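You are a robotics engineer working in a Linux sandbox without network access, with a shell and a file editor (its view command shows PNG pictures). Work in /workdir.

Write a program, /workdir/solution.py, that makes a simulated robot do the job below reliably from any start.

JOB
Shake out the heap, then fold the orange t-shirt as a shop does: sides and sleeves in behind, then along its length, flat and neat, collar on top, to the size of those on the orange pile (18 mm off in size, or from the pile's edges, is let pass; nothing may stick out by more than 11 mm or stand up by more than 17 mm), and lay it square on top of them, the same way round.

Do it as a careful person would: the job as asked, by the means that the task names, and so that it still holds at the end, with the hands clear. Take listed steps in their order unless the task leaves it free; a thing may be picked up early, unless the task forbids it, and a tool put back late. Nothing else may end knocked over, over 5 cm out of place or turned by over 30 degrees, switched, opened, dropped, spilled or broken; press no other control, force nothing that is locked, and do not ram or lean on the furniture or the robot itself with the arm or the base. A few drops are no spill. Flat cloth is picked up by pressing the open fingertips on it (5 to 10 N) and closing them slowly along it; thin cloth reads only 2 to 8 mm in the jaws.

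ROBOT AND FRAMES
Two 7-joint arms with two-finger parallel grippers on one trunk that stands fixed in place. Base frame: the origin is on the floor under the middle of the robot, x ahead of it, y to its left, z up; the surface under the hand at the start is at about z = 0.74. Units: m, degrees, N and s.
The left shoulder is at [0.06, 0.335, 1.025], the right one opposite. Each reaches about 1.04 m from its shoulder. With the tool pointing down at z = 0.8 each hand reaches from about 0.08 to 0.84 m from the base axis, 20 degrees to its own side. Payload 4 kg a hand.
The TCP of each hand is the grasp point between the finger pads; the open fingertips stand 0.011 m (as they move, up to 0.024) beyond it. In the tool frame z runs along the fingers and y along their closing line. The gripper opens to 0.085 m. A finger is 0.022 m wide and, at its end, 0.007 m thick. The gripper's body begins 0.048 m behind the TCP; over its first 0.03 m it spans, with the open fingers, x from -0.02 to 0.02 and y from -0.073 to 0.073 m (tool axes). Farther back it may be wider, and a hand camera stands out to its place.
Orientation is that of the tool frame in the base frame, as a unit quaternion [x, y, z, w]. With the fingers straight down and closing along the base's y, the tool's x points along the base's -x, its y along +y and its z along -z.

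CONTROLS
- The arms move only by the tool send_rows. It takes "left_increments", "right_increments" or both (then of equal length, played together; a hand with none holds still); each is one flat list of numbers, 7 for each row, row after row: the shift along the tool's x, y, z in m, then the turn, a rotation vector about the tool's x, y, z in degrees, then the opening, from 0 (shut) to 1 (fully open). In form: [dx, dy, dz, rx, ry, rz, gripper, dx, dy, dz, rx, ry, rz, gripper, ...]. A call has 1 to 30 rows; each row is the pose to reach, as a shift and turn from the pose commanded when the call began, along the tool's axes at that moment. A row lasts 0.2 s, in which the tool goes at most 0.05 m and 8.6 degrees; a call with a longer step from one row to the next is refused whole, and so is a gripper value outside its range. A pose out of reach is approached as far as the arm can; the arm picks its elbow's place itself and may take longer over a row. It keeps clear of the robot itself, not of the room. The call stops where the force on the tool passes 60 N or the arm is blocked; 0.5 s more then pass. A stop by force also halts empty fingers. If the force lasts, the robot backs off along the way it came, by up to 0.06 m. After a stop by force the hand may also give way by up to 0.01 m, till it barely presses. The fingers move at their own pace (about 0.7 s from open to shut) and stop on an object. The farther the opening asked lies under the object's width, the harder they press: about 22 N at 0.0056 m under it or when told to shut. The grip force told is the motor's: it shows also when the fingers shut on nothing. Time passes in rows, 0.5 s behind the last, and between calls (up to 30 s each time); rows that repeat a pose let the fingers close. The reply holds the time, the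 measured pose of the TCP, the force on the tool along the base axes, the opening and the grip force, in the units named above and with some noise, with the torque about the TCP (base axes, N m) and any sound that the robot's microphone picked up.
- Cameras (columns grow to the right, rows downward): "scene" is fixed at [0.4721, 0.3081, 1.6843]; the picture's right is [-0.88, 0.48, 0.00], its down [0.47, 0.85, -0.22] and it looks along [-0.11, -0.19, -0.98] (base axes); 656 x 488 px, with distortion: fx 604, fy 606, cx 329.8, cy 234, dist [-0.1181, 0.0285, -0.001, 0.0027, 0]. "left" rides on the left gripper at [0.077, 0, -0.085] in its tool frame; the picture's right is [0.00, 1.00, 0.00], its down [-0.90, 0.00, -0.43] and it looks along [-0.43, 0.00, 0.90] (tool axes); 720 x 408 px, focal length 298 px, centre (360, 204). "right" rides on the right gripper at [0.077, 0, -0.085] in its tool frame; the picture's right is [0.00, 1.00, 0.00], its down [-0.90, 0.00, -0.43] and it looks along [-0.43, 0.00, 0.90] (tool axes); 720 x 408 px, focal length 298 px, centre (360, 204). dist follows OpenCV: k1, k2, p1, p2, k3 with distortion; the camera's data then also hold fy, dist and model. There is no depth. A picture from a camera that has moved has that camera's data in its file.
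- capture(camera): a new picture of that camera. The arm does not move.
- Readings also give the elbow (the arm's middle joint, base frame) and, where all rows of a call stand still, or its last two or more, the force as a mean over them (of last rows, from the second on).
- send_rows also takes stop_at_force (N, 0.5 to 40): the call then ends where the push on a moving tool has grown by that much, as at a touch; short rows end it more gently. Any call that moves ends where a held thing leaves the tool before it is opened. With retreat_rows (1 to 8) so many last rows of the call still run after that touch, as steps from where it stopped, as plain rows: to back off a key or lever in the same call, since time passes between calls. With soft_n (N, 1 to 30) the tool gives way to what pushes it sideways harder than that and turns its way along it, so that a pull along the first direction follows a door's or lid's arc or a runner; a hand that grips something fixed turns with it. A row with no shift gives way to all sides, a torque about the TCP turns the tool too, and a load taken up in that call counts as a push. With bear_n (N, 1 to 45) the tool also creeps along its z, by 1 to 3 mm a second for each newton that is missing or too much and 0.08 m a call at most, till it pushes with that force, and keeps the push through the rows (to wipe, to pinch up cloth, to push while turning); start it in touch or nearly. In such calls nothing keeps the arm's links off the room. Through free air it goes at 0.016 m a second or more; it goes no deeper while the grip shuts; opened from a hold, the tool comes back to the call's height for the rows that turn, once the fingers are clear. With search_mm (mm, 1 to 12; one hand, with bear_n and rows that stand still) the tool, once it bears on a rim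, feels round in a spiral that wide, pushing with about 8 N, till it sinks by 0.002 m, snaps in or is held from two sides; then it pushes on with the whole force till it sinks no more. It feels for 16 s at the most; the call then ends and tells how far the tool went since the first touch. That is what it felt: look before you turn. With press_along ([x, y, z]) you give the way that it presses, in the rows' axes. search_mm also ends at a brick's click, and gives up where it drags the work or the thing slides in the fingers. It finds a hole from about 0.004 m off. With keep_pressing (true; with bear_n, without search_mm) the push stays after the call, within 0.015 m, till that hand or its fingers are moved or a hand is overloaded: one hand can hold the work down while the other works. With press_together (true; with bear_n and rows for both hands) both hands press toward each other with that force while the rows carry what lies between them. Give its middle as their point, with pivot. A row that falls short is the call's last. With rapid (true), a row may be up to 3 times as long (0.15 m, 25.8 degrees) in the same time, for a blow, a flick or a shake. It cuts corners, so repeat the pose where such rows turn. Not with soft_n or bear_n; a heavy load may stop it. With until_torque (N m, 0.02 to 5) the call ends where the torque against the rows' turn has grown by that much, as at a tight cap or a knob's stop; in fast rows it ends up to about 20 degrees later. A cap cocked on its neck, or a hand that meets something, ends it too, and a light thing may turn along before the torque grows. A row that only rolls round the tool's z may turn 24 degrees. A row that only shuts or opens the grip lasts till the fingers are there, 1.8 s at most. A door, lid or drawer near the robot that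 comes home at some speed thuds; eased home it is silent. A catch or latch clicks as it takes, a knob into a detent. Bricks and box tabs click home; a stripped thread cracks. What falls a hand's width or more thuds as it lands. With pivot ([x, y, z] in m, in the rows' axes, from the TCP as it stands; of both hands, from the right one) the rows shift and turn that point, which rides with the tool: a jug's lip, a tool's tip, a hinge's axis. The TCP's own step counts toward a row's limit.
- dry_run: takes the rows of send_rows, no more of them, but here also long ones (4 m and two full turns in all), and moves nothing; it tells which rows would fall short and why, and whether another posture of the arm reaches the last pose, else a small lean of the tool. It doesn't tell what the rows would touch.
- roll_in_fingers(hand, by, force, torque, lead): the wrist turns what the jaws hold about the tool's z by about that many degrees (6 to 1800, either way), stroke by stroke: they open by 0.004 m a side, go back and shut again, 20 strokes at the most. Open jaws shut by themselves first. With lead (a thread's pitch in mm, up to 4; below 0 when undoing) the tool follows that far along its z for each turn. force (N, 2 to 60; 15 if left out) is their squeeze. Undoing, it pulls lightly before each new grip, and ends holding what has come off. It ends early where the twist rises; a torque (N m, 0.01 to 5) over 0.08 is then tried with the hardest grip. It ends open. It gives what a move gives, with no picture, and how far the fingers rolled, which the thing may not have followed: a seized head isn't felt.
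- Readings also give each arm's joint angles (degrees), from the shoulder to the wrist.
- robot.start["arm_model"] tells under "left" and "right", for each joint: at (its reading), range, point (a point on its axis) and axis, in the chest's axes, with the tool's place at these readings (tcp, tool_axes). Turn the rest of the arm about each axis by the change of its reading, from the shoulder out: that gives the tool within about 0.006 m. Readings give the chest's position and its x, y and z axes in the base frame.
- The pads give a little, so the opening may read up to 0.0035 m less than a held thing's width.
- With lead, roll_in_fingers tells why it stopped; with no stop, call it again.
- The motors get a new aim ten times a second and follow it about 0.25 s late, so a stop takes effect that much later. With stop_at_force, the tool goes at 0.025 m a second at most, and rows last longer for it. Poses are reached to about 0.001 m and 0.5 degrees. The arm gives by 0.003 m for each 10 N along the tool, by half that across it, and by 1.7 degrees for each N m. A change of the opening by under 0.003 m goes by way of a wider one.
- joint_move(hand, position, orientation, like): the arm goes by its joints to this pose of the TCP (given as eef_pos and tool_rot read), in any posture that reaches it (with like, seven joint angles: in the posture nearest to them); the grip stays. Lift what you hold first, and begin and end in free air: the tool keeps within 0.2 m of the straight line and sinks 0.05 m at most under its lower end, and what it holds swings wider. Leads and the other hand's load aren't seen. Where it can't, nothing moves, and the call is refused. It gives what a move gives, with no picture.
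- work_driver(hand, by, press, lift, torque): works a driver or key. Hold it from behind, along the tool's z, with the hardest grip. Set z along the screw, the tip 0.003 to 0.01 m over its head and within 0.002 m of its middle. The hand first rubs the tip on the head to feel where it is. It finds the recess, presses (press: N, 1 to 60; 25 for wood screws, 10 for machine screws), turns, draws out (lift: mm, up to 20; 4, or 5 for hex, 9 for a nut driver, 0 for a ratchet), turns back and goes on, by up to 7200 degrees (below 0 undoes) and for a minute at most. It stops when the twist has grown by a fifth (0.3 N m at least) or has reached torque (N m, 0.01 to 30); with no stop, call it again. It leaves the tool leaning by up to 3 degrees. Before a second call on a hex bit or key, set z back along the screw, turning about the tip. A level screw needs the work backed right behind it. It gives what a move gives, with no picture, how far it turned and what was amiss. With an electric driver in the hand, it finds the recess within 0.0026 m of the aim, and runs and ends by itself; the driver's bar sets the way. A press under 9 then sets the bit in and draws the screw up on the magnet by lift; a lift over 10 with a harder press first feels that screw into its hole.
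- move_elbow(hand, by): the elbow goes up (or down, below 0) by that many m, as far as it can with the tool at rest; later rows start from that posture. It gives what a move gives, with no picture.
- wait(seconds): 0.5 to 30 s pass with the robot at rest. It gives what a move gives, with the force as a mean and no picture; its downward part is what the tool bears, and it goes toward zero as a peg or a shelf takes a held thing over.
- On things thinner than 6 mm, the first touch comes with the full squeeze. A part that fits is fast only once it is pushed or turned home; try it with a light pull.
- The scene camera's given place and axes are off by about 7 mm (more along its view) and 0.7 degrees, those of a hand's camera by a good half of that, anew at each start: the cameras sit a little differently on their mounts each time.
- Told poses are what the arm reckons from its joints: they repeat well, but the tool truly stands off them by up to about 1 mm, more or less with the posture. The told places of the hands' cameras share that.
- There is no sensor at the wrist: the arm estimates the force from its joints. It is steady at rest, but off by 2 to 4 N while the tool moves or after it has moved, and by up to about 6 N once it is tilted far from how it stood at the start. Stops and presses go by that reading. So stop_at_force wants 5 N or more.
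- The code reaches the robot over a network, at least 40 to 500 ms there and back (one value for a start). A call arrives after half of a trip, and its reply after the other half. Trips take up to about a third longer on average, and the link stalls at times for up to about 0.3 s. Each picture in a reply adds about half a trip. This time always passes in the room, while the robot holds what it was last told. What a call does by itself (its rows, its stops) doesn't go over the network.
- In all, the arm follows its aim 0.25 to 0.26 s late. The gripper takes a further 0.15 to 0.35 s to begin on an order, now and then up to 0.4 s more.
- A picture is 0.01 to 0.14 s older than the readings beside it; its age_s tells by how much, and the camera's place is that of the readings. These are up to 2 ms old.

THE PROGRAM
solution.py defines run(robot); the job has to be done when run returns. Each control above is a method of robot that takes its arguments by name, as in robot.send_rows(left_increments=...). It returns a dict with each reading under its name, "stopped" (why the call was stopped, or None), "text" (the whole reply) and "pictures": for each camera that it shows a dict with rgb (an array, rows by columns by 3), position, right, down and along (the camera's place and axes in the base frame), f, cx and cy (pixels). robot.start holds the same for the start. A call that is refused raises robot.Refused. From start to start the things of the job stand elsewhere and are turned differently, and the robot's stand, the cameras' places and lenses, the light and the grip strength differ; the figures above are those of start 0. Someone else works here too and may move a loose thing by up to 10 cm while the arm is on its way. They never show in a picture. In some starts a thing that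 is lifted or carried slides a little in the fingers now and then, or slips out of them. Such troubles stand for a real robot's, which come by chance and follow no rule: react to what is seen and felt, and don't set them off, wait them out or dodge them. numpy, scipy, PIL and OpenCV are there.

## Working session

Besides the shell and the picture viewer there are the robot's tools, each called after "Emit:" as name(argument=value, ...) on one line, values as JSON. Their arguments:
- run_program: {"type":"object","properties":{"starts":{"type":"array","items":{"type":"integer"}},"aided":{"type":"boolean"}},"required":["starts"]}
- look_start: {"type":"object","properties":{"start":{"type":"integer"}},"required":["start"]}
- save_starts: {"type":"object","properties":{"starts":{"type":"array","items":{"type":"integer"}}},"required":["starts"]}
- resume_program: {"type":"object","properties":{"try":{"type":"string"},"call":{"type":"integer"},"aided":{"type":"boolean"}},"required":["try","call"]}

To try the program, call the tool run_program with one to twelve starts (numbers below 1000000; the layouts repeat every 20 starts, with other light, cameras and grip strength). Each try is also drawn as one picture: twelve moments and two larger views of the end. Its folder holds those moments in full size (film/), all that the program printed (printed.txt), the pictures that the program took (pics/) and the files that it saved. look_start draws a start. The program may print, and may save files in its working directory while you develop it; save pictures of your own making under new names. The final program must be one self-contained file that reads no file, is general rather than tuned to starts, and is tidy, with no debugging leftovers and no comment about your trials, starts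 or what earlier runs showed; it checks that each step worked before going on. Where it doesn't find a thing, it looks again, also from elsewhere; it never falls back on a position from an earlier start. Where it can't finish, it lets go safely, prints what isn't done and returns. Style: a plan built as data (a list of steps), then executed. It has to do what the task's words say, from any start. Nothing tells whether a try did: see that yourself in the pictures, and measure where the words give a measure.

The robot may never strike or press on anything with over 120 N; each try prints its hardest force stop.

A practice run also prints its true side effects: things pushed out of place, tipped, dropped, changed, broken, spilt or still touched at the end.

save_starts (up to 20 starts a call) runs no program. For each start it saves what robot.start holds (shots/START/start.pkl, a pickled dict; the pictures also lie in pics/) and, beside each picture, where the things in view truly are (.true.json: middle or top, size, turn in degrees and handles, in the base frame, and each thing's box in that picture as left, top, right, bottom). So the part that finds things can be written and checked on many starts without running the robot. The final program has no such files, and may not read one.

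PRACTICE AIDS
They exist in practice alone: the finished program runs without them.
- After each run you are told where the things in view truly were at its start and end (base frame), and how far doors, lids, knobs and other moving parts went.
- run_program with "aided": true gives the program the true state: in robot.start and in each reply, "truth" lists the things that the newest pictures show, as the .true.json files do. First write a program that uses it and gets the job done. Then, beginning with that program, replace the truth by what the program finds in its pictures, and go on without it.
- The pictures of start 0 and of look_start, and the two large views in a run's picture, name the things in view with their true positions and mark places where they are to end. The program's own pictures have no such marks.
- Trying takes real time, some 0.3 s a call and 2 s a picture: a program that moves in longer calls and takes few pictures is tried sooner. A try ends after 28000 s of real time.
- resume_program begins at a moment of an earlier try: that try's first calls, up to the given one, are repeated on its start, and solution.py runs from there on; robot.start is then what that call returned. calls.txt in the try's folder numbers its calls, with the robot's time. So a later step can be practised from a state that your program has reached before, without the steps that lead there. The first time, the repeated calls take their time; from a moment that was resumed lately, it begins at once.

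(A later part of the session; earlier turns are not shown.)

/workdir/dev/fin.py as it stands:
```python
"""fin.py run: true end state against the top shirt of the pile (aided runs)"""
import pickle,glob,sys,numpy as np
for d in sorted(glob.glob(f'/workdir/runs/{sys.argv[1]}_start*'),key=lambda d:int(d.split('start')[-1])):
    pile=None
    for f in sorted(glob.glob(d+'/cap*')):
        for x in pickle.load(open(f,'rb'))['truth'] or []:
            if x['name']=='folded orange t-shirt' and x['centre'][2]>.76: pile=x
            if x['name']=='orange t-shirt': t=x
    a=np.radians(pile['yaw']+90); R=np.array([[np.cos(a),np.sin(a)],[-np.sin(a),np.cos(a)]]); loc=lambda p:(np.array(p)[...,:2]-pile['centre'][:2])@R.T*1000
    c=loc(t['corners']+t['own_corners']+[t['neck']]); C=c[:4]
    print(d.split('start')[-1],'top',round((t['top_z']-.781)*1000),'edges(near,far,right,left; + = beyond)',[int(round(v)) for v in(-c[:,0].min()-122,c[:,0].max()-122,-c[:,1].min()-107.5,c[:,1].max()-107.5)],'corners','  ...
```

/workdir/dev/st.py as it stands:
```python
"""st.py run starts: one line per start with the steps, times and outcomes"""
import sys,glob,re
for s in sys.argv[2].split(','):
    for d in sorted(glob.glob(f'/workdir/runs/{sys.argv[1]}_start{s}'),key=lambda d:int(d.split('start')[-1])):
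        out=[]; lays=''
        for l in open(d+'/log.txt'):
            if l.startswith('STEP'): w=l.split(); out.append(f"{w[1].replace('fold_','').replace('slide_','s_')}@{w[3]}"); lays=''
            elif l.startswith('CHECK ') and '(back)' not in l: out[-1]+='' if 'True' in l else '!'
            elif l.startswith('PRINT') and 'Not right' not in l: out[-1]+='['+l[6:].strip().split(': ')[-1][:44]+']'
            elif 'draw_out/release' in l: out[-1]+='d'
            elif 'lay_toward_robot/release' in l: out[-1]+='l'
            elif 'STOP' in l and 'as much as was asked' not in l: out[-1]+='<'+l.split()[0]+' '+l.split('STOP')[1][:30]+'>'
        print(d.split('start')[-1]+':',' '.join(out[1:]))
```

Emit:
run_program(starts=[61,70,71,74,76,77,78,79,66,62,67,73], aided=true)

```text
start 61: the program ran to its end; ended at 597 s after 255 calls; force stops 0; side effects: none; picture: runs/054_start61/film.png
truly, at the start (base frame, m): orange t-shirt middle [0.444, 0.322, 0.776], its own corners (two of the hem, then the upper outer ends) [[0.371, 0.326, 0.743], [0.456, 0.343, 0.76], [0.46, 0.221, 0.741], [0.39, 0.399, 0.741]], the middle of its top edge [0.537, 0.274, 0.742], 17% lying open; grey school sock middle [0.396, 0.814, 0.748], its own corners (two of the hem, then the upper outer ends) [[0.431, 0.955, 0.749], [0.33, 0.82, 0.749], [0.406, 0.662, 0.75], [0.455, 0.69, 0.751]], the middle of its top edge [0.401, 0.842, 0.745], 100% lying open; folded orange t-shirt middle [0.396, -0.075, 0.771], turned -79.0 degrees; pink wiping cloth middle [0.576, 0.758, 0.766], its own corners [[0.61, 0.67, 0.754], [0.599, 0.741, 0.745], [0.541, 0.881, 0.786], [0.614, 0.699, 0.777]], 24% lying open; sock tray middle [0.35, 0.813, 0.746], turned -90.0 degrees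; grey school sock middle [0.312, 0.814, 0.748], its own corners (two of the hem, then the upper outer ends) [[0.347, 0.955, 0.749], [0.246, 0.82, 0.749], [0.322, 0.662, 0.75], [0.371, 0.69, 0.751]], the middle of its top edge [0.317, 0.842, 0.745], 100% lying open; folded orange t-shirt middle [0.407, -0.063, 0.75], turned -81.0 degrees; washing tray middle [0.595, 0.813, 0.757], turned -90.0 degrees; blue wiping cloth middle [0.595, 0.9, 0.762], its own corners [[0.639, 0.883, 0.745], [0.583, 0.809, 0.746], [0.58, 0.938, 0.775], [0.653, 0.986, 0.757]], 24% lying open
truly, at the end (base frame, m): orange t-shirt middle [0.381, -0.079, 0.794], its own corners (two of the hem, then the upper outer ends) [[0.505, 0.0, 0.791], [0.517, -0.104, 0.791], [0.331, -0.111, 0.795], [0.345, -0.082, 0.798]], the middle of its top edge [0.49, -0.063, 0.787], 30% lying open; shirt tub middle [0.619, -0.357, 0.775], turned 1.0 degrees; folded orange t-shirt middle [0.396, -0.075, 0.771], turned -79.0 degrees; folded orange t-shirt middle [0.407, -0.063, 0.75], turned -81.0 degrees

start 70: the program ran to its end; ended at 859 s after 349 calls; force stops 0; side effects: none; picture: runs/054_start70/film.png
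truly, at the start (base frame, m): orange t-shirt middle [0.436, 0.308, 0.776], its own corners (two of the hem, then the upper outer ends) [[0.509, 0.304, 0.743], [0.424, 0.287, 0.76], [0.42, 0.409, 0.741], [0.49, 0.231, 0.741]], the middle of its top edge [0.343, 0.356, 0.742], 17% lying open; pink wiping cloth middle [0.576, 0.758, 0.766], its own corners [[0.61, 0.67, 0.754], [0.599, 0.741, 0.745], [0.541, 0.881, 0.786], [0.614, 0.699, 0.777]], 24% lying open; folded orange t-shirt middle [0.421, -0.026, 0.771], turned -70.0 degrees; folded orange t-shirt middle [0.43, -0.014, 0.75], turned -73.0 degrees; grey school sock middle [0.396, 0.814, 0.748], its own corners (two of the hem, then the upper outer ends) [[0.431, 0.955, 0.749], [0.33, 0.82, 0.749], [0.406, 0.662, 0.75], [0.455, 0.69, 0.751]], the middle of its top edge [0.401, 0.842, 0.745], 100% lying open; washing tray middle [0.595, 0.813, 0.757], turned -90.0 degrees; sock tray middle [0.35, 0.813, 0.746], turned -90.0 degrees; grey school sock middle [0.312, 0.814, 0.748], its own corners (two of the hem, then the upper outer ends) [[0.347, 0.955, 0.749], [0.246, 0.82, 0.749], [0.322, 0.662, 0.75], [0.371, 0.69, 0.751]], the middle of its top edge [0.317, 0.842, 0.745], 100% lying open; blue wiping cloth middle [0.595, 0.9, 0.762], its own corners [[0.639, 0.883, 0.745], [0.583, 0.809, 0.746], [0.58, 0.938, 0.775], [0.653, 0.986, 0.757]], 24% lying open
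truly, at the end (base frame, m): orange t-shirt middle [0.403, -0.031, 0.794], its own corners (two of the hem, then the upper outer ends) [[0.515, 0.043, 0.796], [0.543, -0.031, 0.792], [0.356, -0.025, 0.787], [0.37, -0.047, 0.801]], the middle of its top edge [0.513, 0.013, 0.788], 29% lying open; folded orange t-shirt middle [0.42, -0.027, 0.771], turned -70.0 degrees; shirt tub middle [0.639, -0.359, 0.775], turned -3.0 degrees; folded orange t-shirt middle [0.43, -0.014, 0.75], turned -73.0 degrees

start 71: the program ran to its end; ended at 870 s after 361 calls; force stops 0; side effects: none; picture: runs/054_start71/film.png
truly, at the start (base frame, m): orange t-shirt middle [0.436, 0.308, 0.776], its own corners (two of the hem, then the upper outer ends) [[0.509, 0.304, 0.743], [0.424, 0.287, 0.76], [0.42, 0.409, 0.741], [0.49, 0.231, 0.741]], the middle of its top edge [0.343, 0.356, 0.742], 17% lying open; folded orange t-shirt middle [0.429, -0.049, 0.771], turned -92.0 degrees; folded orange t-shirt middle [0.438, -0.048, 0.75], turned -95.0 degrees; pink wiping cloth middle [0.576, 0.758, 0.766], its own corners [[0.61, 0.67, 0.754], [0.599, 0.741, 0.745], [0.541, 0.881, 0.786], [0.614, 0.699, 0.777]], 24% lying open; grey school sock middle [0.396, 0.814, 0.748], its own corners (two of the hem, then the upper outer ends) [[0.431, 0.955, 0.749], [0.33, 0.82, 0.749], [0.406, 0.662, 0.75], [0.455, 0.69, 0.751]], the middle of its top edge [0.401, 0.842, 0.745], 100% lying open; washing tray middle [0.595, 0.813, 0.757], turned -90.0 degrees; sock tray middle [0.35, 0.813, 0.746], turned -90.0 degrees; grey school sock middle [0.312, 0.814, 0.748], its own corners (two of the hem, then the upper outer ends) [[0.347, 0.955, 0.749], [0.246,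 0.82, 0.749], [0.322, 0.662, 0.75], [0.371, 0.69, 0.751]], the middle of its top edge [0.317, 0.842, 0.745], 100% lying open; blue wiping cloth middle [0.595, 0.9, 0.762], its own corners [[0.639, 0.883, 0.745], [0.583, 0.809, 0.746], [0.58, 0.938, 0.775], [0.653, 0.986, 0.757]], 24% lying open
truly, at the end (base frame, m): orange t-shirt middle [0.515, 0.307, 0.745], its own corners (two of the hem, then the upper outer ends) [[0.776, 0.465, 0.748], [0.763, 0.154, 0.748], [0.357, 0.118, 0.741], [0.365, 0.486, 0.747]], the middle of its top edge [0.303, 0.308, 0.742], 89% lying open; shirt tub middle [0.64, -0.355, 0.775], turned 0.0 degrees; folded orange t-shirt middle [0.429, -0.049, 0.771], turned -92.0 degrees; folded orange t-shirt middle [0.438, -0.048, 0.75], turned -95.0 degrees
EXC Cut('time')

start 74: the program ran to its end; ended at 919 s after 388 calls; force stops 0; side effects: none; picture: runs/054_start74/film.png
truly, at the start (base frame, m): orange t-shirt middle [0.536, 0.258, 0.776], its own corners (two of the hem, then the upper outer ends) [[0.609, 0.254, 0.743], [0.524, 0.237, 0.76], [0.52, 0.359, 0.741], [0.59, 0.181, 0.741]], the middle of its top edge [0.443, 0.306, 0.742], 17% lying open; grey school sock middle [0.496, 0.764, 0.748], its own corners (two of the hem, then the upper outer ends) [[0.531, 0.905, 0.749], [0.43, 0.77, 0.749], [0.506, 0.612, 0.75], [0.555, 0.64, 0.751]], the middle of its top edge [0.501, 0.792, 0.745], 100% lying open; pink wiping cloth middle [0.676, 0.708, 0.766], its own corners [[0.71, 0.62, 0.754], [0.699, 0.691, 0.745], [0.641, 0.831, 0.786], [0.714, 0.649, 0.777]], 24% lying open; grey school sock middle [0.412, 0.764, 0.748], its own corners (two of the hem, then the upper outer ends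) [[0.447, 0.905, 0.749], [0.346, 0.77, 0.749], [0.422, 0.612, 0.75], [0.471, 0.64, 0.751]], the middle of its top edge [0.417, 0.792, 0.745], 100% lying open; sock tray middle [0.45, 0.763, 0.746], turned -90.0 degrees; folded orange t-shirt middle [0.543, -0.087, 0.771], turned -84.0 degrees; folded orange t-shirt middle [0.555, -0.078, 0.75], turned -86.0 degrees; washing tray middle [0.695, 0.763, 0.757], turned -90.0 degrees
truly, at the end (base frame, m): orange t-shirt middle [0.526, -0.09, 0.792], its own corners (two of the hem, then the upper outer ends) [[0.652, -0.018, 0.793], [0.659, -0.124, 0.794], [0.472, -0.122, 0.786], [0.477, -0.107, 0.787]], the middle of its top edge [0.639, -0.086, 0.788], 31% lying open; shirt tub middle [0.749, -0.408, 0.775], turned -1.0 degrees

start 76: the program ran to its end; ended at 874 s after 344 calls; force stops 0; side effects: none; picture: runs/054_start76/film.png
truly, at the start (base frame, m): orange t-shirt middle [0.436, 0.308, 0.776], its own corners (two of the hem, then the upper outer ends) [[0.509, 0.304, 0.743], [0.424, 0.287, 0.76], [0.42, 0.409, 0.741], [0.49, 0.231, 0.741]], the middle of its top edge [0.343, 0.356, 0.742], 17% lying open; folded orange t-shirt middle [0.437, -0.046, 0.771], turned -77.0 degrees; folded orange t-shirt middle [0.447, -0.033, 0.75], turned -80.0 degrees
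truly, at the end (base frame, m): orange t-shirt middle [0.518, 0.318, 0.744], its own corners (two of the hem, then the upper outer ends) [[0.776, 0.142, 0.743], [0.772, 0.485, 0.742], [0.359, 0.484, 0.744], [0.37, 0.114, 0.745]], the middle of its top edge [0.299, 0.327, 0.742], 91% lying open; folded orange t-shirt middle [0.437, -0.046, 0.771], turned -77.0 degrees; shirt tub middle [0.659, -0.36, 0.775], turned -1.0 degrees; folded orange t-shirt middle [0.447, -0.033, 0.75], turned -80.0 degrees
EXC Cut('time')

start 77: the program ran to its end; ended at 873 s after 345 calls; force stops 0; side effects: none; picture: runs/054_start77/film.png
truly, at the start (base frame, m): orange t-shirt middle [0.436, 0.308, 0.776], its own corners (two of the hem, then the upper outer ends) [[0.509, 0.304, 0.743], [0.424, 0.287, 0.76], [0.42, 0.409, 0.741], [0.49, 0.231, 0.741]], the middle of its top edge [0.343, 0.356, 0.742], 17% lying open; folded orange t-shirt middle [0.418, -0.062, 0.771], turned -96.0 degrees; folded orange t-shirt middle [0.427, -0.065, 0.75], turned -98.0 degrees; grey school sock middle [0.312, 0.814, 0.748], its own corners (two of the hem, then the upper outer ends) [[0.347, 0.956, 0.749], [0.246, 0.82, 0.749], [0.322, 0.662, 0.75], [0.371, 0.69, 0.751]], the middle of its top edge [0.316, 0.842, 0.745], 100% lying open; grey school sock middle [0.396, 0.814, 0.748], its own corners (two of the hem, then the upper outer ends) [[0.43, 0.956, 0.749], [0.33, 0.82, 0.749], [0.406, 0.662, 0.75], [0.455, 0.69, 0.751]], the middle of its top edge [0.4, 0.842, 0.745], 100% lying open; sock tray middle [0.35, 0.813, 0.746], turned -90.0 degrees; pink wiping cloth middle [0.575, 0.759, 0.766], its own corners [[0.61, 0.67, 0.754], [0.599, 0.741,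 0.745], [0.541, 0.881, 0.786], [0.613, 0.7, 0.777]], 24% lying open
truly, at the end (base frame, m): orange t-shirt middle [0.4, -0.06, 0.793], its own corners (two of the hem, then the upper outer ends) [[0.532, -0.027, 0.791], [0.526, -0.12, 0.792], [0.39, -0.053, 0.79], [0.36, -0.046, 0.786]], the middle of its top edge [0.514, -0.077, 0.787], 30% lying open; shirt tub middle [0.64, -0.355, 0.775], turned 0.0 degrees

start 78: the program ran to its end; ended at 865 s after 399 calls; force stops 0; side effects: none; picture: runs/054_start78/film.png
truly, at the start (base frame, m): orange t-shirt middle [0.444, 0.322, 0.776], its own corners (two of the hem, then the upper outer ends) [[0.371, 0.326, 0.743], [0.456, 0.343, 0.76], [0.46, 0.221, 0.741], [0.39, 0.399, 0.741]], the middle of its top edge [0.537, 0.274, 0.742], 17% lying open; folded orange t-shirt middle [0.402, -0.089, 0.771], turned -81.0 degrees; folded orange t-shirt middle [0.413, -0.078, 0.75], turned -84.0 degrees; grey school sock middle [0.396, 0.814, 0.748], its own corners (two of the hem, then the upper outer ends) [[0.431, 0.955, 0.749], [0.33, 0.82, 0.749], [0.406, 0.662, 0.75], [0.455, 0.69, 0.751]], the middle of its top edge [0.401, 0.842, 0.745], 100% lying open; pink wiping cloth middle [0.576, 0.758, 0.766], its own corners [[0.61, 0.67, 0.754], [0.599, 0.741, 0.745], [0.541, 0.881, 0.786], [0.614, 0.699, 0.777]], 24% lying open; grey school sock middle [0.312, 0.814, 0.748], its own corners (two of the hem, then the upper outer ends) [[0.347, 0.955, 0.749], [0.246, 0.82, 0.749], [0.322, 0.662, 0.75], [0.371, 0.69, 0.751]], the middle of its top edge [0.317, 0.842, 0.745], 100% lying open; sock tray middle [0.35, 0.813, 0.746], turned -90.0 degrees
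truly, at the end (base frame, m): orange t-shirt middle [0.364, 0.323, 0.745], its own corners (two of the hem, then the upper outer ends) [[0.59, 0.461, 0.744], [0.561, 0.12, 0.746], [0.314, 0.085, 0.741], [0.283, 0.599, 0.759]], the middle of its top edge [0.382, 0.349, 0.746], 69% lying open; folded orange t-shirt middle [0.402, -0.089, 0.771], turned -81.0 degrees; shirt tub middle [0.638, -0.357, 0.775], turned -2.0 degrees; folded orange t-shirt middle [0.413, -0.078, 0.75], turned -84.0 degrees
EXC Cut('time')

start 79: the program ran to its end; ended at 518 s after 212 calls; force stops 0; side effects: none; picture: runs/054_start79/film.png
truly, at the start (base frame, m): orange t-shirt middle [0.436, 0.308, 0.776], its own corners (two of the hem, then the upper outer ends) [[0.509, 0.304, 0.743], [0.424, 0.287, 0.76], [0.42, 0.409, 0.741], [0.49, 0.231, 0.741]], the middle of its top edge [0.343, 0.356, 0.742], 17% lying open; folded orange t-shirt middle [0.436, -0.069, 0.771], turned -80.0 degrees; folded orange t-shirt middle [0.447, -0.057, 0.75], turned -83.0 degrees; pink wiping cloth middle [0.576, 0.758, 0.766], its own corners [[0.61, 0.67, 0.754], [0.599, 0.741, 0.745], [0.541, 0.881, 0.786], [0.614, 0.699, 0.777]], 24% lying open; grey school sock middle [0.396, 0.814, 0.748], its own corners (two of the hem, then the upper outer ends) [[0.431, 0.955, 0.749], [0.33, 0.82, 0.749], [0.406, 0.662, 0.75], [0.455, 0.69, 0.751]], the middle of its top edge [0.401, 0.842, 0.745], 100% lying open; washing tray middle [0.595, 0.813, 0.757], turned -90.0 degrees; sock tray middle [0.35, 0.813, 0.746], turned -90.0 degrees; grey school sock middle [0.312, 0.814, 0.748], its own corners (two of the hem, then the upper outer ends) [[0.347, 0.955, 0.749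], [0.246, 0.82, 0.749], [0.322, 0.662, 0.75], [0.371, 0.69, 0.751]], the middle of its top edge [0.317, 0.842, 0.745], 100% lying open; blue wiping cloth middle [0.595, 0.9, 0.762], its own corners [[0.639, 0.883, 0.745], [0.583, 0.809, 0.746], [0.58, 0.938, 0.775], [0.653, 0.986, 0.757]], 24% lying open
truly, at the end (base frame, m): orange t-shirt middle [0.421, -0.071, 0.793], its own corners (two of the hem, then the upper outer ends) [[0.531, 0.008, 0.791], [0.554, -0.114, 0.792], [0.398, -0.044, 0.8], [0.377, -0.074, 0.787]], the middle of its top edge [0.539, -0.05, 0.789], 30% lying open; shirt tub middle [0.606, -0.358, 0.775], turned -2.0 degrees; folded orange t-shirt middle [0.436, -0.069, 0.771], turned -80.0 degrees; folded orange t-shirt middle [0.447, -0.057, 0.75], turned -83.0 degrees

start 66: the program ran to its end; ended at 424 s after 192 calls; force stops 0; side effects: none; picture: runs/054_start66/film.png
truly, at the start (base frame, m): orange t-shirt middle [0.444, 0.322, 0.776], its own corners (two of the hem, then the upper outer ends) [[0.371, 0.326, 0.743], [0.456, 0.344, 0.76], [0.459, 0.221, 0.741], [0.39, 0.399, 0.741]], the middle of its top edge [0.537, 0.274, 0.742], 17% lying open; folded orange t-shirt middle [0.366, -0.069, 0.771], turned -87.0 degrees; folded orange t-shirt middle [0.376, -0.063, 0.75], turned -90.0 degrees
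truly, at the end (base frame, m): orange t-shirt middle [0.348, -0.073, 0.793], its own corners (two of the hem, then the upper outer ends) [[0.486, -0.028, 0.796], [0.467, -0.118, 0.787], [0.333, -0.065, 0.79], [0.295, -0.097, 0.786]], the middle of its top edge [0.467, -0.053, 0.789], 29% lying open; folded orange t-shirt middle [0.366, -0.069, 0.771], turned -87.0 degrees; shirt tub middle [0.638, -0.354, 0.775], turned 0.0 degrees; folded orange t-shirt middle [0.376, -0.063, 0.75], turned -90.0 degrees

start 62: the program ran to its end; ended at 1031 s after 427 calls; force stops 0; side effects: none; picture: runs/054_start62/film.png
truly, at the start (base frame, m): orange t-shirt middle [0.444, 0.322, 0.776], its own corners (two of the hem, then the upper outer ends) [[0.371, 0.326, 0.743], [0.456, 0.344, 0.76], [0.459, 0.221, 0.741], [0.39, 0.399, 0.741]], the middle of its top edge [0.537, 0.274, 0.742], 17% lying open; folded orange t-shirt middle [0.383, -0.07, 0.771], turned -80.0 degrees; folded orange t-shirt middle [0.395, -0.058, 0.75], turned -83.0 degrees
truly, at the end (base frame, m): orange t-shirt middle [0.362, -0.076, 0.794], its own corners (two of the hem, then the upper outer ends) [[0.503, -0.016, 0.785], [0.495, -0.11, 0.793], [0.316, -0.133, 0.793], [0.3, -0.057, 0.793]], the middle of its top edge [0.469, -0.058, 0.787], 29% lying open; folded orange t-shirt middle [0.379, -0.071, 0.771], turned -81.0 degrees; shirt tub middle [0.64, -0.355, 0.775], turned 0.0 degrees; folded orange t-shirt middle [0.394, -0.058, 0.75], turned -83.0 degrees

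start 67: the program ran to its end; ended at 806 s after 337 calls; force stops 0; side effects: none; picture: runs/054_start67/film.png
truly, at the start (base frame, m): orange t-shirt middle [0.444, 0.322, 0.776], its own corners (two of the hem, then the upper outer ends) [[0.371, 0.326, 0.743], [0.456, 0.343, 0.76], [0.46, 0.221, 0.741], [0.39, 0.399, 0.741]], the middle of its top edge [0.537, 0.274, 0.742], 17% lying open; folded orange t-shirt middle [0.433, -0.058, 0.771], turned -85.0 degrees; folded orange t-shirt middle [0.445, -0.05, 0.75], turned -88.0 degrees; pink wiping cloth middle [0.576, 0.758, 0.766], its own corners [[0.61, 0.67, 0.754], [0.599, 0.741, 0.745], [0.541, 0.881, 0.786], [0.614, 0.699, 0.777]], 24% lying open; grey school sock middle [0.396, 0.814, 0.748], its own corners (two of the hem, then the upper outer ends) [[0.431, 0.955, 0.749], [0.33, 0.82, 0.749], [0.406, 0.662, 0.75], [0.455, 0.69, 0.751]], the middle of its top edge [0.401, 0.842, 0.745], 100% lying open; sock tray middle [0.35, 0.813, 0.746], turned -90.0 degrees; grey school sock middle [0.312, 0.814, 0.748], its own corners (two of the hem, then the upper outer ends) [[0.347, 0.955, 0.749], [0.246, 0.82, 0.749], [0.322, 0.662, 0.75], [0.371, 0.69, 0.751]], the middle of its top edge [0.317, 0.842, 0.745], 100% lying open; washing tray middle [0.595, 0.813, 0.757], turned -90.0 degrees; blue wiping cloth middle [0.595, 0.9, 0.762], its own corners [[0.639, 0.883, 0.745], [0.583, 0.809, 0.746], [0.58, 0.938, 0.775], [0.653, 0.986, 0.757]], 24% lying open
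truly, at the end (base frame, m): orange t-shirt middle [0.415, -0.064, 0.793], its own corners (two of the hem, then the upper outer ends) [[0.553, 0.004, 0.79], [0.55, -0.1, 0.792], [0.363, -0.079, 0.787], [0.355, -0.075, 0.798]], the middle of its top edge [0.526, -0.057, 0.787], 30% lying open; folded orange t-shirt middle [0.432, -0.058, 0.771], turned -85.0 degrees; shirt tub middle [0.64, -0.355, 0.775], turned 0.0 degrees; folded orange t-shirt middle [0.445, -0.05, 0.75], turned -88.0 degrees

start 73: the program ran to its end; ended at 638 s after 268 calls; force stops 0; side effects: none; picture: runs/054_start73/film.png
truly, at the start (base frame, m): orange t-shirt middle [0.494, 0.322, 0.776], its own corners (two of the hem, then the upper outer ends) [[0.421, 0.326, 0.743], [0.506, 0.344, 0.76], [0.509, 0.221, 0.741], [0.44, 0.399, 0.741]], the middle of its top edge [0.587, 0.275, 0.742], 17% lying open; folded orange t-shirt middle [0.463, -0.072, 0.771], turned -73.0 degrees; folded orange t-shirt middle [0.473, -0.059, 0.75], turned -76.0 degrees
truly, at the end (base frame, m): orange t-shirt middle [0.448, -0.076, 0.793], its own corners (two of the hem, then the upper outer ends) [[0.567, 0.009, 0.79], [0.58, -0.097, 0.792], [0.408, -0.121, 0.794], [0.397, -0.073, 0.786]], the middle of its top edge [0.556, -0.041, 0.787], 30% lying open; folded orange t-shirt middle [0.463, -0.072, 0.771], turned -73.0 degrees; folded orange t-shirt middle [0.473, -0.059, 0.75], turned -76.0 degrees; shirt tub middle [0.665, -0.358, 0.775], turned 2.0 degrees
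```

```bash
cd /workdir/dev; python3 st.py 054 '*'; python3 fin.py 054
```

```text
61: shake_out@17dl lay_flat@58 turn_face_down@72 s_left@72 right@79[injected slip left][the left hand has no cloth in it.] shake_out@94ddlll lay_flat@157 turn_face_down@170 s_left@170 right@177 s_aslant@184 left@197 s_straight@206 length@213 s_behind@225 lay_on_pile@233[The shirt lies folded on the pile.]
62: shake_out@15d[injected slip left][the left hand has no cloth in it.] shake_out@47dl lay_flat@82 turn_face_down@94 s_left@94 right@101 s_aslant@108 left@121 s_straight@134 length@140 s_behind@150 lay_on_pile@158![the cloth is not in sight.]<#215  stopped in row 13 (left hand)>[the cloth is not in sight.] shake_out@228dlll lay_flat@291 turn_face_down@306l s_left@344 right@350 s_aslant@357 left@370 s_straight@383 length@389 s_behind@403 lay_on_pile@411[The shirt lies folded on the pile.]
66: shake_out@14[injected slip left][the left hand has no cloth in it.] shake_out@30ddll lay_flat@99 turn_face_down@113 s_left@113 right@120 s_aslant@127 left@140 s_straight@153 length@159 s_behind@169 lay_on_pile@177[The shirt lies folded on the pile.]
67: shake_out@14dl lay_flat@53 turn_face_down@66 s_left@66 right@73 s_aslant@80 left@93 s_straight@102 length@108 s_behind@118 lay_on_pile@126! shake_out@165ddll lay_flat@217 turn_face_down@228l s_left@262 right@268 s_aslant@275 left@288 s_straight@297 length@303 s_behind@313 lay_on_pile@321[The shirt lies folded on the pile.]
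70: shake_out@9dlllll lay_flat@100 turn_face_down@112 s_left@112 right@120 s_aslant@128 left@142[injected slip right][the right hand has no cloth in it.] shake_out@158ddlll lay_flat@218 turn_face_down@231l s_left@266 right@274 s_aslant@282 left@296 s_straight@305 length@312 s_behind@322 lay_on_pile@331[The shirt lies folded on the pile.]
71: shake_out@9dll lay_flat@69 turn_face_down@82l s_left@118 right@124 s_aslant@131 left@145 s_straight@158 length@164[injected slip left][the left hand has no cloth in it.] shake_out@180dl[no sleeve shows.] shake_out@212dllll lay_flat@277! shake_out@298dlll lay_flat@348
73: shake_out@9dl lay_flat@52 turn_face_down@67 s_left@67 right@75 s_aslant@84 left@93! shake_out@114dlll lay_flat@164 turn_face_down@178 s_left@178 right@189 s_aslant@204 left@212 s_straight@221 length@227 s_behind@237 lay_on_pile@246[The shirt lies folded on the pile.]
74: shake_out@16dl lay_flat@56 turn_face_down@68l s_left@101 right@116 s_aslant@130 left@138 s_straight@146 length@154 s_behind@164 lay_on_pile@174!<#207  stopped in row 2 (left hand):>[the cloth is not in sight.][a move fell short (out of reach).] shake_out@216dddlll lay_flat@291 turn_face_down@305 s_left@305 right@317 s_aslant@325 left@333 s_straight@342 length@349 s_behind@360 lay_on_pile@371[The shirt lies folded on the pile.]
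76: shake_out@9dll lay_flat@62 turn_face_down@75l s_left@109 right@116 s_aslant@124 left@137 s_straight@150 length@156 s_behind@167 lay_on_pile@175[injected slip right][the right hand has no cloth in it.] shake_out@194ddlllll! shake_out@293dll lay_flat@333
77: shake_out@9dll lay_flat@60 turn_face_down@72l s_left@106 right@113 s_aslant@121 left@135 s_straight@148 length@154 s_behind@164 lay_on_pile@174[injected slip left][the left hand has no cloth in it.] shake_out@192ddl lay_flat@224 turn_face_down@236l s_left@269 right@276 s_aslant@284 left@293 s_straight@302 length@308 s_behind@322 lay_on_pile@333[The shirt lies folded on the pile.]
78: shake_out@8dl lay_flat@47[the left hand cannot reach [0.17 0.42 1.27].] shake_out@66dll lay_flat@119[the left hand cannot reach [0.17 0.41 1.27].] shake_out@137dll lay_flat@183 turn_face_down@195 s_left@195 right@202 s_aslant@209 left@222 s_straight@235 length@241 s_behind@251! s_behind@273! s_behind@298! shake_out@318ddllll
79: shake_out@9dll lay_flat@64[injected slip right][the right hand has no cloth in it.] shake_out@83dll lay_flat@120 turn_face_down@131 s_left@131 right@138 s_aslant@145 left@159 s_straight@172 length@178 s_behind@188 lay_on_pile@196[The shirt lies folded on the pile.]
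61 top 39 edges(near,far,right,left; + = beyond) [-3, -1, 6, -2] corners -118,-103 -114,101 113,-113 119,105 neck 94,-6
62 top 37 edges(near,far,right,left; + = beyond) [-2, 9, 10, -1] corners -119,-97 -106,106 108,-117 131,99 neck 90,-1
66 top 34 edges(near,far,right,left; + = beyond) [0, 8, 15, 1] corners -122,-101 -116,108 98,-122 129,87 neck 101,10
67 top 37 edges(near,far,right,left; + = beyond) [-1, 5, 7, -4] corners -121,-100 -112,103 116,-114 127,100 neck 93,-7
70 top 39 edges(near,far,right,left; + = beyond) [-1, -2, 0, -2] corners -121,-90 -113,105 114,-107 120,103 neck 101,5
71 top -14 edges(near,far,right,left; + = beyond) [16, 207, -237, 456] corners -66,129 -67,563 328,207 328,525 neck -138,352
73 top 38 edges(near,far,right,left; + = beyond) [-3, 1, 4, -1] corners -118,-97 -108,106 112,-111 123,101 neck 97,2
74 top 32 edges(near,far,right,left; + = beyond) [-5, 5, -3, 8] corners -116,-104 -108,113 127,-97 116,115 neck 96,-9
76 top -16 edges(near,far,right,left; + = beyond) [-71, 324, -214, 463] corners -23,149 372,106 445,442 61,570 neck -50,394
77 top 35 edges(near,far,right,left; + = beyond) [-4, -7, 0, 0] corners -118,-99 -115,107 114,-107 115,106 neck 97,-4
78 top -16 edges(near,far,right,left; + = beyond) [-3, 153, -289, 591] corners -119,200 -21,692 189,181 274,514 neck 48,435
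79 top 36 edges(near,far,right,left; + = beyond) [-10, -14, 13, 3] corners -111,-105 -109,110 102,-120 107,110 neck 104,0
```

```bash
cd /workdir/dev; for s in 62 74; do echo == $s; awk '/STEP lay_on_pile/{n++} n==1' ../runs/054_start$s/log.txt | awk '/STEP shake_out/{m++} m<1||c++<8' | cut -c1-230; done
```

```text
== 62
STEP lay_on_pile call 158 t 394
#159 r2619 t396 find_pile/find_folded/faulty L[0.328, -0.011, 1.079] w85.1 F3 R[0.47, -0.26, 1.012] w38.3 F1 
#160 cap 35 left lay_on_pile/find_pile/find_folded open 0.29 top 0.783
#161 r2638 t401 pinch/come_down/faulty L[0.536, 0.039, 0.774] w38.3 F2 R[0.565, -0.112, 0.776] w38.3 F2 
#162 r2704 t404 nip/pinch/faulty L[0.557, 0.038, 0.772] w7.2 F8 R[0.584, -0.104, 0.772] w8.5 F10 
#163 r2844 t409 do/lay_on_pile/faulty L[0.265, -0.012, 0.82] w6.8 F3 R[0.293, -0.156, 0.822] w7.6 F2 
#164 r2901 t412 lay_on_pile/slip_off/faulty L[0.226, -0.018, 0.91] w38.3 F1 J[-142, -15, -20] R[0.254, -0.163, 0.912] w38.3 F2 
#165 r2902 t414 is_on_pile/find_folded/ease L[0.225, -0.018, 0.909] w38.3 F1 J[-142, -15, -20] E[0.14, 0.29, 1.44] 
#166 r2907 t417 is_on_pile/find_folded/faulty L[0.329, -0.011, 1.078] w85.1 F1 J[-138, -86, 90] R[0.471, -0.26, 1.011] w38.3 F3 
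#167 cap 36 left check/is_on_pile/find_folded open 0.3 top 0.822
M packet [246, 217] out 5 pile [233, 209] off [-5, -2] -2.4 over 11 let 828
#168 r2923 t430 heights/heights/ease L[0.33, -0.011, 1.079] w85.1 F2 J[39, 83, -87] 
#169 r2925 t432 heights/heights/ease L[0.329, -0.011, 1.079] w85.1 F2 E[0.16, 0.29, 1.43] 
#170 r2926 t433 heights/heights/faulty L[0.315, 0.016, 1.078] w85.1 F1 R[0.47, -0.26, 1.012] w38.3 F1 
#171 cap 37 left is_level/heights/heights open 0.3 top 0.822
#172 r2928 t434 heights/heights/ease L[0.315, 0.016, 1.078] w85.1 F1 E[0.13, 0.3, 1.44] 
#173 r2930 t436 heights/heights/faulty L[0.365, -0.064, 1.079] w85.1 F2 R[0.47, -0.26, 1.012] w38.3 F2 
#174 cap 38 left is_level/heights/heights open 0.3 top 0.822
M heights [14, 26, 35, 43, 44] sure 0.86
#175 r2936 t439 heights/heights/ease L[0.364, -0.063, 1.079] w85.1 F1 E[0.18, 0.23, 1.41] 
#176 r2937 t441 heights/heights/faulty L[0.285, -0.053, 1.078] w85.1 F2 R[0.47, -0.26, 1.011] w38.3 F2 
#177 cap 39 left is_level/heights/heights open 0.3 top 0.822
#178 r2939 t442 heights/heights/ease L[0.285, -0.053, 1.078] w85.1 F1 E[0.15, 0.25, 1.43] 
#179 r2940 t444 heights/heights/faulty L[0.344, 0.017, 1.079] w85.1 F2 R[0.47, -0.26, 1.012] w38.3 F2 
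#180 cap 40 left is_level/heights/heights open 0.3 top 0.822
M heights [14, 26, 35, 43, 44] sure 0.87
CHECK is_on_pile False 
PRINT Not right yet: lay it on the pile.
#181 r2947 t448 take_stock/let_go/faulty L[0.345, 0.017, 1.079] w38.3 F1 R[0.47, -0.26, 1.013] w38.3 F3 
#182 r2952 t452 take_stock/let_go/faulty L[0.449, 0.519, 1.063] w38.3 F1 R[0.47, -0.26, 1.012] w38.3 F1 
#183 r2957 t456 look/find_shirt/faulty L[0.515, 0.349, 1.198] w85.1 F2 R[0.47, -0.26, 1.011] w38.3 F1 
#184 cap 41 left take_stock/look/find_shirt open 0.3 top 0.822
#185 r2960 t458 look/find_shirt/faulty L[0.526, 0.183, 1.202] w85.1 F2 R[0.47, -0.26, 1.012] w38.3 F1 
#186 cap 42 left take_stock/look/find_shirt open 0.3 top 0.822
#187 r2964 t461 look/find_shirt/faulty L[0.612, 0.451, 1.198] w85.1 F1 R[0.47, -0.26, 1.012] w38.3 F2 
#188 cap 43 left take_stock/look/find_shirt open 0.3 top 0.822
#189 r2968 t464 look/find_shirt/faulty L[0.533, 0.054, 1.209] w85.1 F2 R[0.47, -0.26, 1.012] w38.3 F1 
#190 cap 44 left take_stock/look/find_shirt open 0.3 top 0.822
#191 r2972 t467 look/find_shirt/faulty L[0.648, -0.042, 1.241] w85.1 F1 R[0.47, -0.26, 1.012] w38.3 F2 
#192 cap 45 left take_stock/look/find_shirt open 0.3 top 0.822
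#193 r2977 t471 look_closely/find_shirt/faulty L[0.193, -0.13, 1.058] w85.1 F2 R[0.47, -0.26, 1.012] w38.3 F2 E[0.19, -0.35, 1.42] 
#194 cap 46 left take_stock/look_closely/find_shirt open 0.3 top 0.822
#195 r2981 t473 look_closely/find_shirt/faulty L[0.114, -0.072, 1.06] w85.1 F1 R[0.47, -0.26, 1.012] w38.3 F2 
#196 cap 47 left take_stock/look_closely/find_shirt open 0.3 top 0.822
#197 r2984 t476 look_closely/find_shirt/faulty L[0.223, -0.212, 1.059] w85.1 F1 R[0.47, -0.26, 1.012] w38.3 F1 
#198 cap 48 left take_stock/look_closely/find_shirt open 0.3 top 0.822
PRINT take_stock: the cloth is not in sight.
#199 r2988 t479 take_stock/let_go/faulty L[0.223, -0.212, 1.06] w38.3 F1 R[0.47, -0.26, 1.012] w38.3 F1 
#200 r2993 t483 take_stock/let_go/faulty L[0.45, 0.52, 1.063] w38.3 F1 R[0.47, -0.26, 1.013] w38.3 F2 E[0.19, -0.35, 1.43] 
#201 r2995 t485 look/find_shirt/ease L[0.451, 0.52, 1.063] w38.3 F0 E[0.19, 0.34, 1.42] 
#202 r3000 t489 look/find_shirt/faulty L[0.516, 0.348, 1.199] w85.1 F2 R[0.47, -0.26, 1.012] w38.3 F2 
#203 cap 49 left take_stock/look/find_shirt open 0.3 top 0.822
#204 r3003 t491 look/find_shirt/ease L[0.517, 0.348, 1.199] w85.1 F2 E[0.2, 0.26, 1.41] 
#205 r3004 t492 look/find_shirt/faulty L[0.527, 0.183, 1.202] w85.1 F2 R[0.47, -0.26, 1.012] w38.3 F2 
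#206 cap 50 left take_stock/look/find_shirt open 0.3 top 0.822
#207 r3007 t494 look/find_shirt/ease L[0.527, 0.184, 1.202] w85.1 F1 E[0.2, 0.21, 1.4] 
#208 r3009 t496 look/find_shirt/faulty L[0.612, 0.452, 1.197] w85.1 F1 R[0.47, -0.261, 1.013] w38.3 F1 
#209 cap 51 left take_stock/look/find_shirt open 0.3 top 0.822
#210 r3012 t498 look/find_shirt/ease L[0.612, 0.451, 1.197] w85.1 F1 E[0.29, 0.31, 1.38] 
#211 r3015 t500 look/find_shirt/faulty L[0.535, 0.053, 1.207] w85.1 F1 R[0.47, -0.26, 1.012] w38.3 F2 
#212 cap 52 left take_stock/look/find_shirt open 0.3 top 0.822
#213 r3019 t503 look/find_shirt/faulty L[0.649, -0.042, 1.241] w85.1 F1 R[0.47, -0.26, 1.013] w38.3 F2 
#214 cap 53 left take_stock/look/find_shirt open 0.3 top 0.822
#215 r3023 t507 look_closely/find_shirt/faulty L[0.467, -0.14, 1.122] w85.1 F4 R[0.446, -0.272, 0.992] w38.3 F2 E[0.15, -0.35, 1.43] STOP stopped in row 13 (left hand): the arm was blocked (hand on the other arm); the commanded po
#216 r3026 t509 look_closely/find_shirt/faulty L[0.291, -0.139, 1.059] w85.1 F1 R[0.47, -0.261, 1.01] w38.3 F2 
#217 cap 54 left take_stock/look_closely/find_shirt open 0.3 top 0.822
#218 r3030 t512 look_closely/find_shirt/faulty L[0.394, -0.283, 1.057] w85.1 F12 R[0.473, -0.262, 1.012] w38.3 F10 E[0.2, -0.35, 1.42]  left hand out of reach, approached as far as the arm can: row 5 (row 5: the arm would meet the
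PRINT take_stock: the cloth is not in sight.
#219 r3033 t514 is_on_pile/find_folded/faulty L[0.338, -0.009, 1.085] w85.1 F1 R[0.467, -0.258, 1.013] w38.3 F1 
#220 cap 55 left check/is_on_pile/find_folded open 0.3 top 0.822
M packet [246, 216] out 6 pile [233, 209] off [-5, 0] -2.4 over 11 let 900
#221 r3036 t516 heights/heights/faulty L[0.314, 0.018, 1.079] w85.1 F2 R[0.47, -0.26, 1.012] w38.3 F1 
#222 cap 56 left is_level/heights/heights open 0.3 top 0.822
#223 r3038 t517 heights/heights/faulty L[0.365, -0.061, 1.079] w85.1 F1 R[0.47, -0.26, 1.012] w38.3 F1 
#224 cap 57 left is_level/heights/heights open 0.3 top 0.822
M heights [11, 24, 33, 41, 42] sure 0.86
#225 r3044 t521 heights/heights/faulty L[0.284, -0.052, 1.079] w85.1 F1 R[0.47, -0.26, 1.012] w38.3 F2 
#226 cap 58 left is_level/heights/heights open 0.3 top 0.822
#227 r3047 t522 heights/heights/faulty L[0.345, 0.018, 1.079] w85.1 F2 R[0.47, -0.26, 1.012] w38.3 F1 
#228 cap 59 left is_level/heights/heights open 0.3 top 0.822
M heights [13, 26, 36, 43, 44] sure 0.87
CHECK is_on_pile False (back)
CHECKEXC Trouble('an edge of the shirt is not where it should be')
CHECK is_behind_pile False (back)
CHECKEXC Trouble('an edge of the shirt is not where it should be')
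CHECK is_neat False (back)
CHECK lies_straight False (back)
CHECK is_strip False (back)
CHECKEXC Trouble('an edge of the shirt is not where it should be')
CHECK lies_aslant False (back)
CHECKEXC Trouble('an edge of the shirt is not where it should be')
CHECK is_half_folded False (back)
CHECK has_right_sleeve_out False (back)
CHECK is_face_down False (back)
CHECK is_flat False (back)
CHECK is_spread False (back)
CHECK sees_shirt True (back)
STEP shake_out call 228 t 522
#229 r3063 t528 pinch/come_down/faulty L[0.382, -0.071, 0.826] w38.9 F2 
#230 r3125 t531 nip/pinch/faulty L[0.363, -0.073, 0.812] w2.9 F5 
#231 r3223 t536 shake_out/draw_out/faulty L[0.575, 0.442, 1.333] w2.9 F1 R[0.471, -0.26, 1.012] w38.3 F3 
#232 r3248 t538 draw_out/shake/faulty L[0.575, 0.442, 1.333] w2.9 F2 
#233 r3322 t543 shake_out/draw_out/faulty L[0.362, 0.141, 0.793] w2.9 F2 
#234 r3348 t546 draw_out/release/faulty L[0.362, 0.108, 0.883] w38.3 F1 
#235 r3349 t548 look/find_shirt/ease L[0.362, 0.108, 0.883] w38.3 F1 E[0.27, 0.33, 1.39]  left hand out of reach, approached as far as the arm can: row 1
== 74
STEP lay_on_pile call 174 t 404
#175 r2332 t407 lay_on_pile/find_pile/find_folded L[0.489, -0.028, 1.08] w85.3 F1 R[0.47, -0.26, 1.012] w38.0 F2 
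#176 cap 38 left lay_on_pile/find_pile/find_folded open 0.3 top 0.784
#177 r2335 t409 pinch/come_down/ease L[0.489, -0.028, 1.08] w85.3 F1 E[0.16, 0.16, 1.39] 
#178 r2364 t414 nip/pinch/come_down L[0.704, 0.009, 0.776] w38.7 F2 R[0.722, -0.142, 0.776] w38.0 F3 
#179 r2463 t417 lay_on_pile/nip/pinch L[0.726, 0.002, 0.772] w6.8 F9 R[0.743, -0.138, 0.771] w6.5 F8 
#180 r2598 t422 succeeds/do/lay_on_pile L[0.434, -0.025, 0.818] w6.0 F3 R[0.447, -0.17, 0.822] w6.0 F3 E[0.28, -0.38, 1.38] 
#181 r2657 t425 do/lay_on_pile/slip_off L[0.394, -0.028, 0.908] w38.0 F2 R[0.407, -0.174, 0.912] w38.0 F2 E[0.18, -0.39, 1.42] 
#182 r2658 t427 is_on_pile/find_folded/ease L[0.394, -0.028, 0.907] w38.0 F2 E[0.14, 0.19, 1.41] 
#183 r2659 t428 is_on_pile/find_folded/ease R[0.407, -0.174, 0.912] w38.0 F3 E[0.17, -0.36, 1.43] 
#184 r2662 t432 check/is_on_pile/find_folded L[0.489, -0.03, 1.079] w85.3 F3 R[0.471, -0.26, 1.012] w38.0 F2 
#185 cap 39 left check/is_on_pile/find_folded open 0.3 top 0.815
M packet [244, 222] out 5 pile [233, 211] off [2, -2] 0.5 over 9 let 770
#186 r2665 t433 heights/heights/ease L[0.488, -0.03, 1.079] w85.3 F2 E[0.16, 0.15, 1.39] 
#187 r2666 t434 is_level/heights/heights L[0.481, 0.001, 1.079] w85.3 F2 R[0.47, -0.26, 1.012] w38.0 F1 
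#188 cap 40 left is_level/heights/heights open 0.3 top 0.815
#189 r2668 t436 heights/heights/ease L[0.482, 0.001, 1.079] w85.3 F2 E[0.15, 0.18, 1.41] 
#190 r2670 t437 is_level/heights/heights L[0.533, -0.08, 1.078] w85.3 F2 R[0.47, -0.26, 1.012] w38.0 F1 
#191 cap 41 left is_level/heights/heights open 0.3 top 0.815
M heights [14, 24, 32, 36, 36] sure 0.85
CHECK is_on_pile False 
PRINT Not right yet: lay it on the pile.
#192 r2678 t442 succeeds/take_stock/let_go L[0.533, -0.08, 1.078] w38.0 F2 R[0.47, -0.26, 1.012] w38.0 F2 
#193 r2679 t443 take_stock/let_go/ease L[0.533, -0.08, 1.078] w38.0 F2 E[0.21, 0.11, 1.35] 
#194 r2685 t448 succeeds/take_stock/let_go L[0.45, 0.519, 1.064] w38.0 F1 R[0.47, -0.26, 1.012] w38.0 F2 
#195 r2686 t449 look/find_shirt/ease L[0.45, 0.519, 1.064] w38.0 F1 E[0.2, 0.34, 1.42] 
#196 r2690 t452 take_stock/look/find_shirt L[0.615, 0.315, 1.2] w85.3 F2 R[0.47, -0.26, 1.012] w38.0 F1 
#197 cap 42 left take_stock/look/find_shirt open 0.3 top 0.815
#198 r2693 t454 look/find_shirt/ease L[0.615, 0.316, 1.2] w85.3 F1 E[0.27, 0.25, 1.38] 
#199 r2694 t457 take_stock/look/find_shirt L[0.631, 0.149, 1.21] w85.3 F2 R[0.47, -0.26, 1.012] w38.0 F1 
#200 cap 43 left take_stock/look/find_shirt open 0.3 top 0.815
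#201 r2697 t458 look/find_shirt/ease L[0.631, 0.149, 1.21] w85.3 F1 E[0.24, 0.2, 1.38] 
#202 r2699 t461 take_stock/look/find_shirt L[0.613, 0.416, 1.2] w85.3 F2 R[0.47, -0.26, 1.012] w38.0 F2 
#203 cap 44 left take_stock/look/find_shirt open 0.3 top 0.815
#204 r2704 t465 take_stock/look/find_shirt L[0.643, 0.014, 1.23] w85.3 F1 R[0.47, -0.261, 1.013] w38.0 F2 
#205 cap 45 left take_stock/look/find_shirt open 0.3 top 0.815
#206 r2708 t469 take_stock/look_closely/find_shirt L[0.555, -0.194, 1.098] w85.3 F33 R[0.463, -0.27, 0.998] w38.0 F30  left hand out of reach, approached as far as the arm can: row 12 (row 12: the arm would meet the other arm; sho
#207 r2711 t470 take_stock/look_closely/find_shirt L[0.532, -0.182, 1.091] w85.3 F2 R[0.445, -0.266, 0.993] w38.0 F2 STOP stopped in row 2 (left hand): the arm was blocked (hand on the other arm); the commanded pose is now the mea
#208 r2713 t472 take_stock/look_closely/find_shirt L[0.551, -0.217, 1.097] w85.3 F20 R[0.448, -0.272, 0.99] w38.0 F19  left hand out of reach, approached as far as the arm can: row 2 (row 2: the arm would meet the other arm; short
PRINT take_stock: the cloth is not in sight.
#209 r2716 t474 succeeds/take_stock/let_go L[0.55, -0.218, 1.098] w38.0 F20 R[0.448, -0.271, 0.99] w38.0 F20 
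#210 r2721 t479 succeeds/take_stock/let_go L[0.426, 0.508, 1.065] w38.0 F2 R[0.472, -0.252, 1.02] w38.0 F2 
PRINT take_stock: a move fell short (out of reach).
#211 r2725 t483 check/is_on_pile/find_folded L[0.489, -0.026, 1.079] w85.3 F1 R[0.47, -0.259, 1.012] w38.0 F0 
#212 cap 46 left check/is_on_pile/find_folded open 0.3 top 0.815
M packet [245, 222] out 5 pile [233, 211] off [2, -2] 0.5 over 9 let 763
#213 r2728 t486 is_level/heights/heights L[0.482, -0.001, 1.078] w85.3 F2 R[0.47, -0.26, 1.012] w38.0 F2 
#214 cap 47 left is_level/heights/heights open 0.3 top 0.815
#215 r2732 t488 is_level/heights/heights L[0.532, -0.079, 1.079] w85.3 F1 R[0.47, -0.26, 1.012] w38.0 F3 
#216 cap 48 left is_level/heights/heights open 0.3 top 0.815
M heights [14, 25, 33, 37, 38] sure 0.85
CHECK is_on_pile False (back)
CHECKEXC Trouble('the shirt is not in sight')
CHECK is_behind_pile False (back)
CHECKEXC Trouble('the shirt is not in sight')
CHECK is_neat False (back)
CHECKEXC Trouble('the shirt is not in sight')
CHECK lies_straight False (back)
CHECKEXC Trouble('the shirt is not in sight')
CHECK is_strip False (back)
CHECKEXC Trouble('the shirt is not in sight')
CHECK lies_aslant False (back)
CHECKEXC Trouble('the shirt is not in sight')
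CHECK is_half_folded False (back)
CHECKEXC Trouble('the shirt is not in sight')
CHECK has_right_sleeve_out False (back)
CHECKEXC Trouble('the shirt is not in sight')
CHECK is_face_down False (back)
CHECKEXC Trouble('the shirt is not in sight')
CHECK is_flat False (back)
CHECKEXC Trouble('the shirt is not in sight')
CHECK is_spread False (back)
CHECK sees_shirt True (back)
STEP shake_out call 216 t 488
#217 r2749 t494 nip/pinch/come_down L[0.543, -0.088, 0.827] w38.5 F2 
#218 r2822 t497 shake_out/nip/pinch L[0.526, -0.09, 0.813] w4.7 F7 
#219 r2942 t502 shake_out/shake_out/draw_out L[0.672, 0.409, 1.33] w4.4 F3 R[0.47, -0.26, 1.012] w38.0 F3 
#220 r2968 t504 shake_out/draw_out/shake L[0.672, 0.408, 1.332] w4.4 F1 
#221 r3053 t508 shake_out/shake_out/draw_out L[0.455, 0.11, 0.792] w4.4 F2 
#222 r3089 t510 shake_out/draw_out/release L[0.455, 0.081, 0.882] w38.7 F2 
#223 r3097 t514 shake_out/look/find_shirt L[0.617, 0.315, 1.2] w85.3 F2 R[0.47, -0.26, 1.012] w38.0 F2 
```

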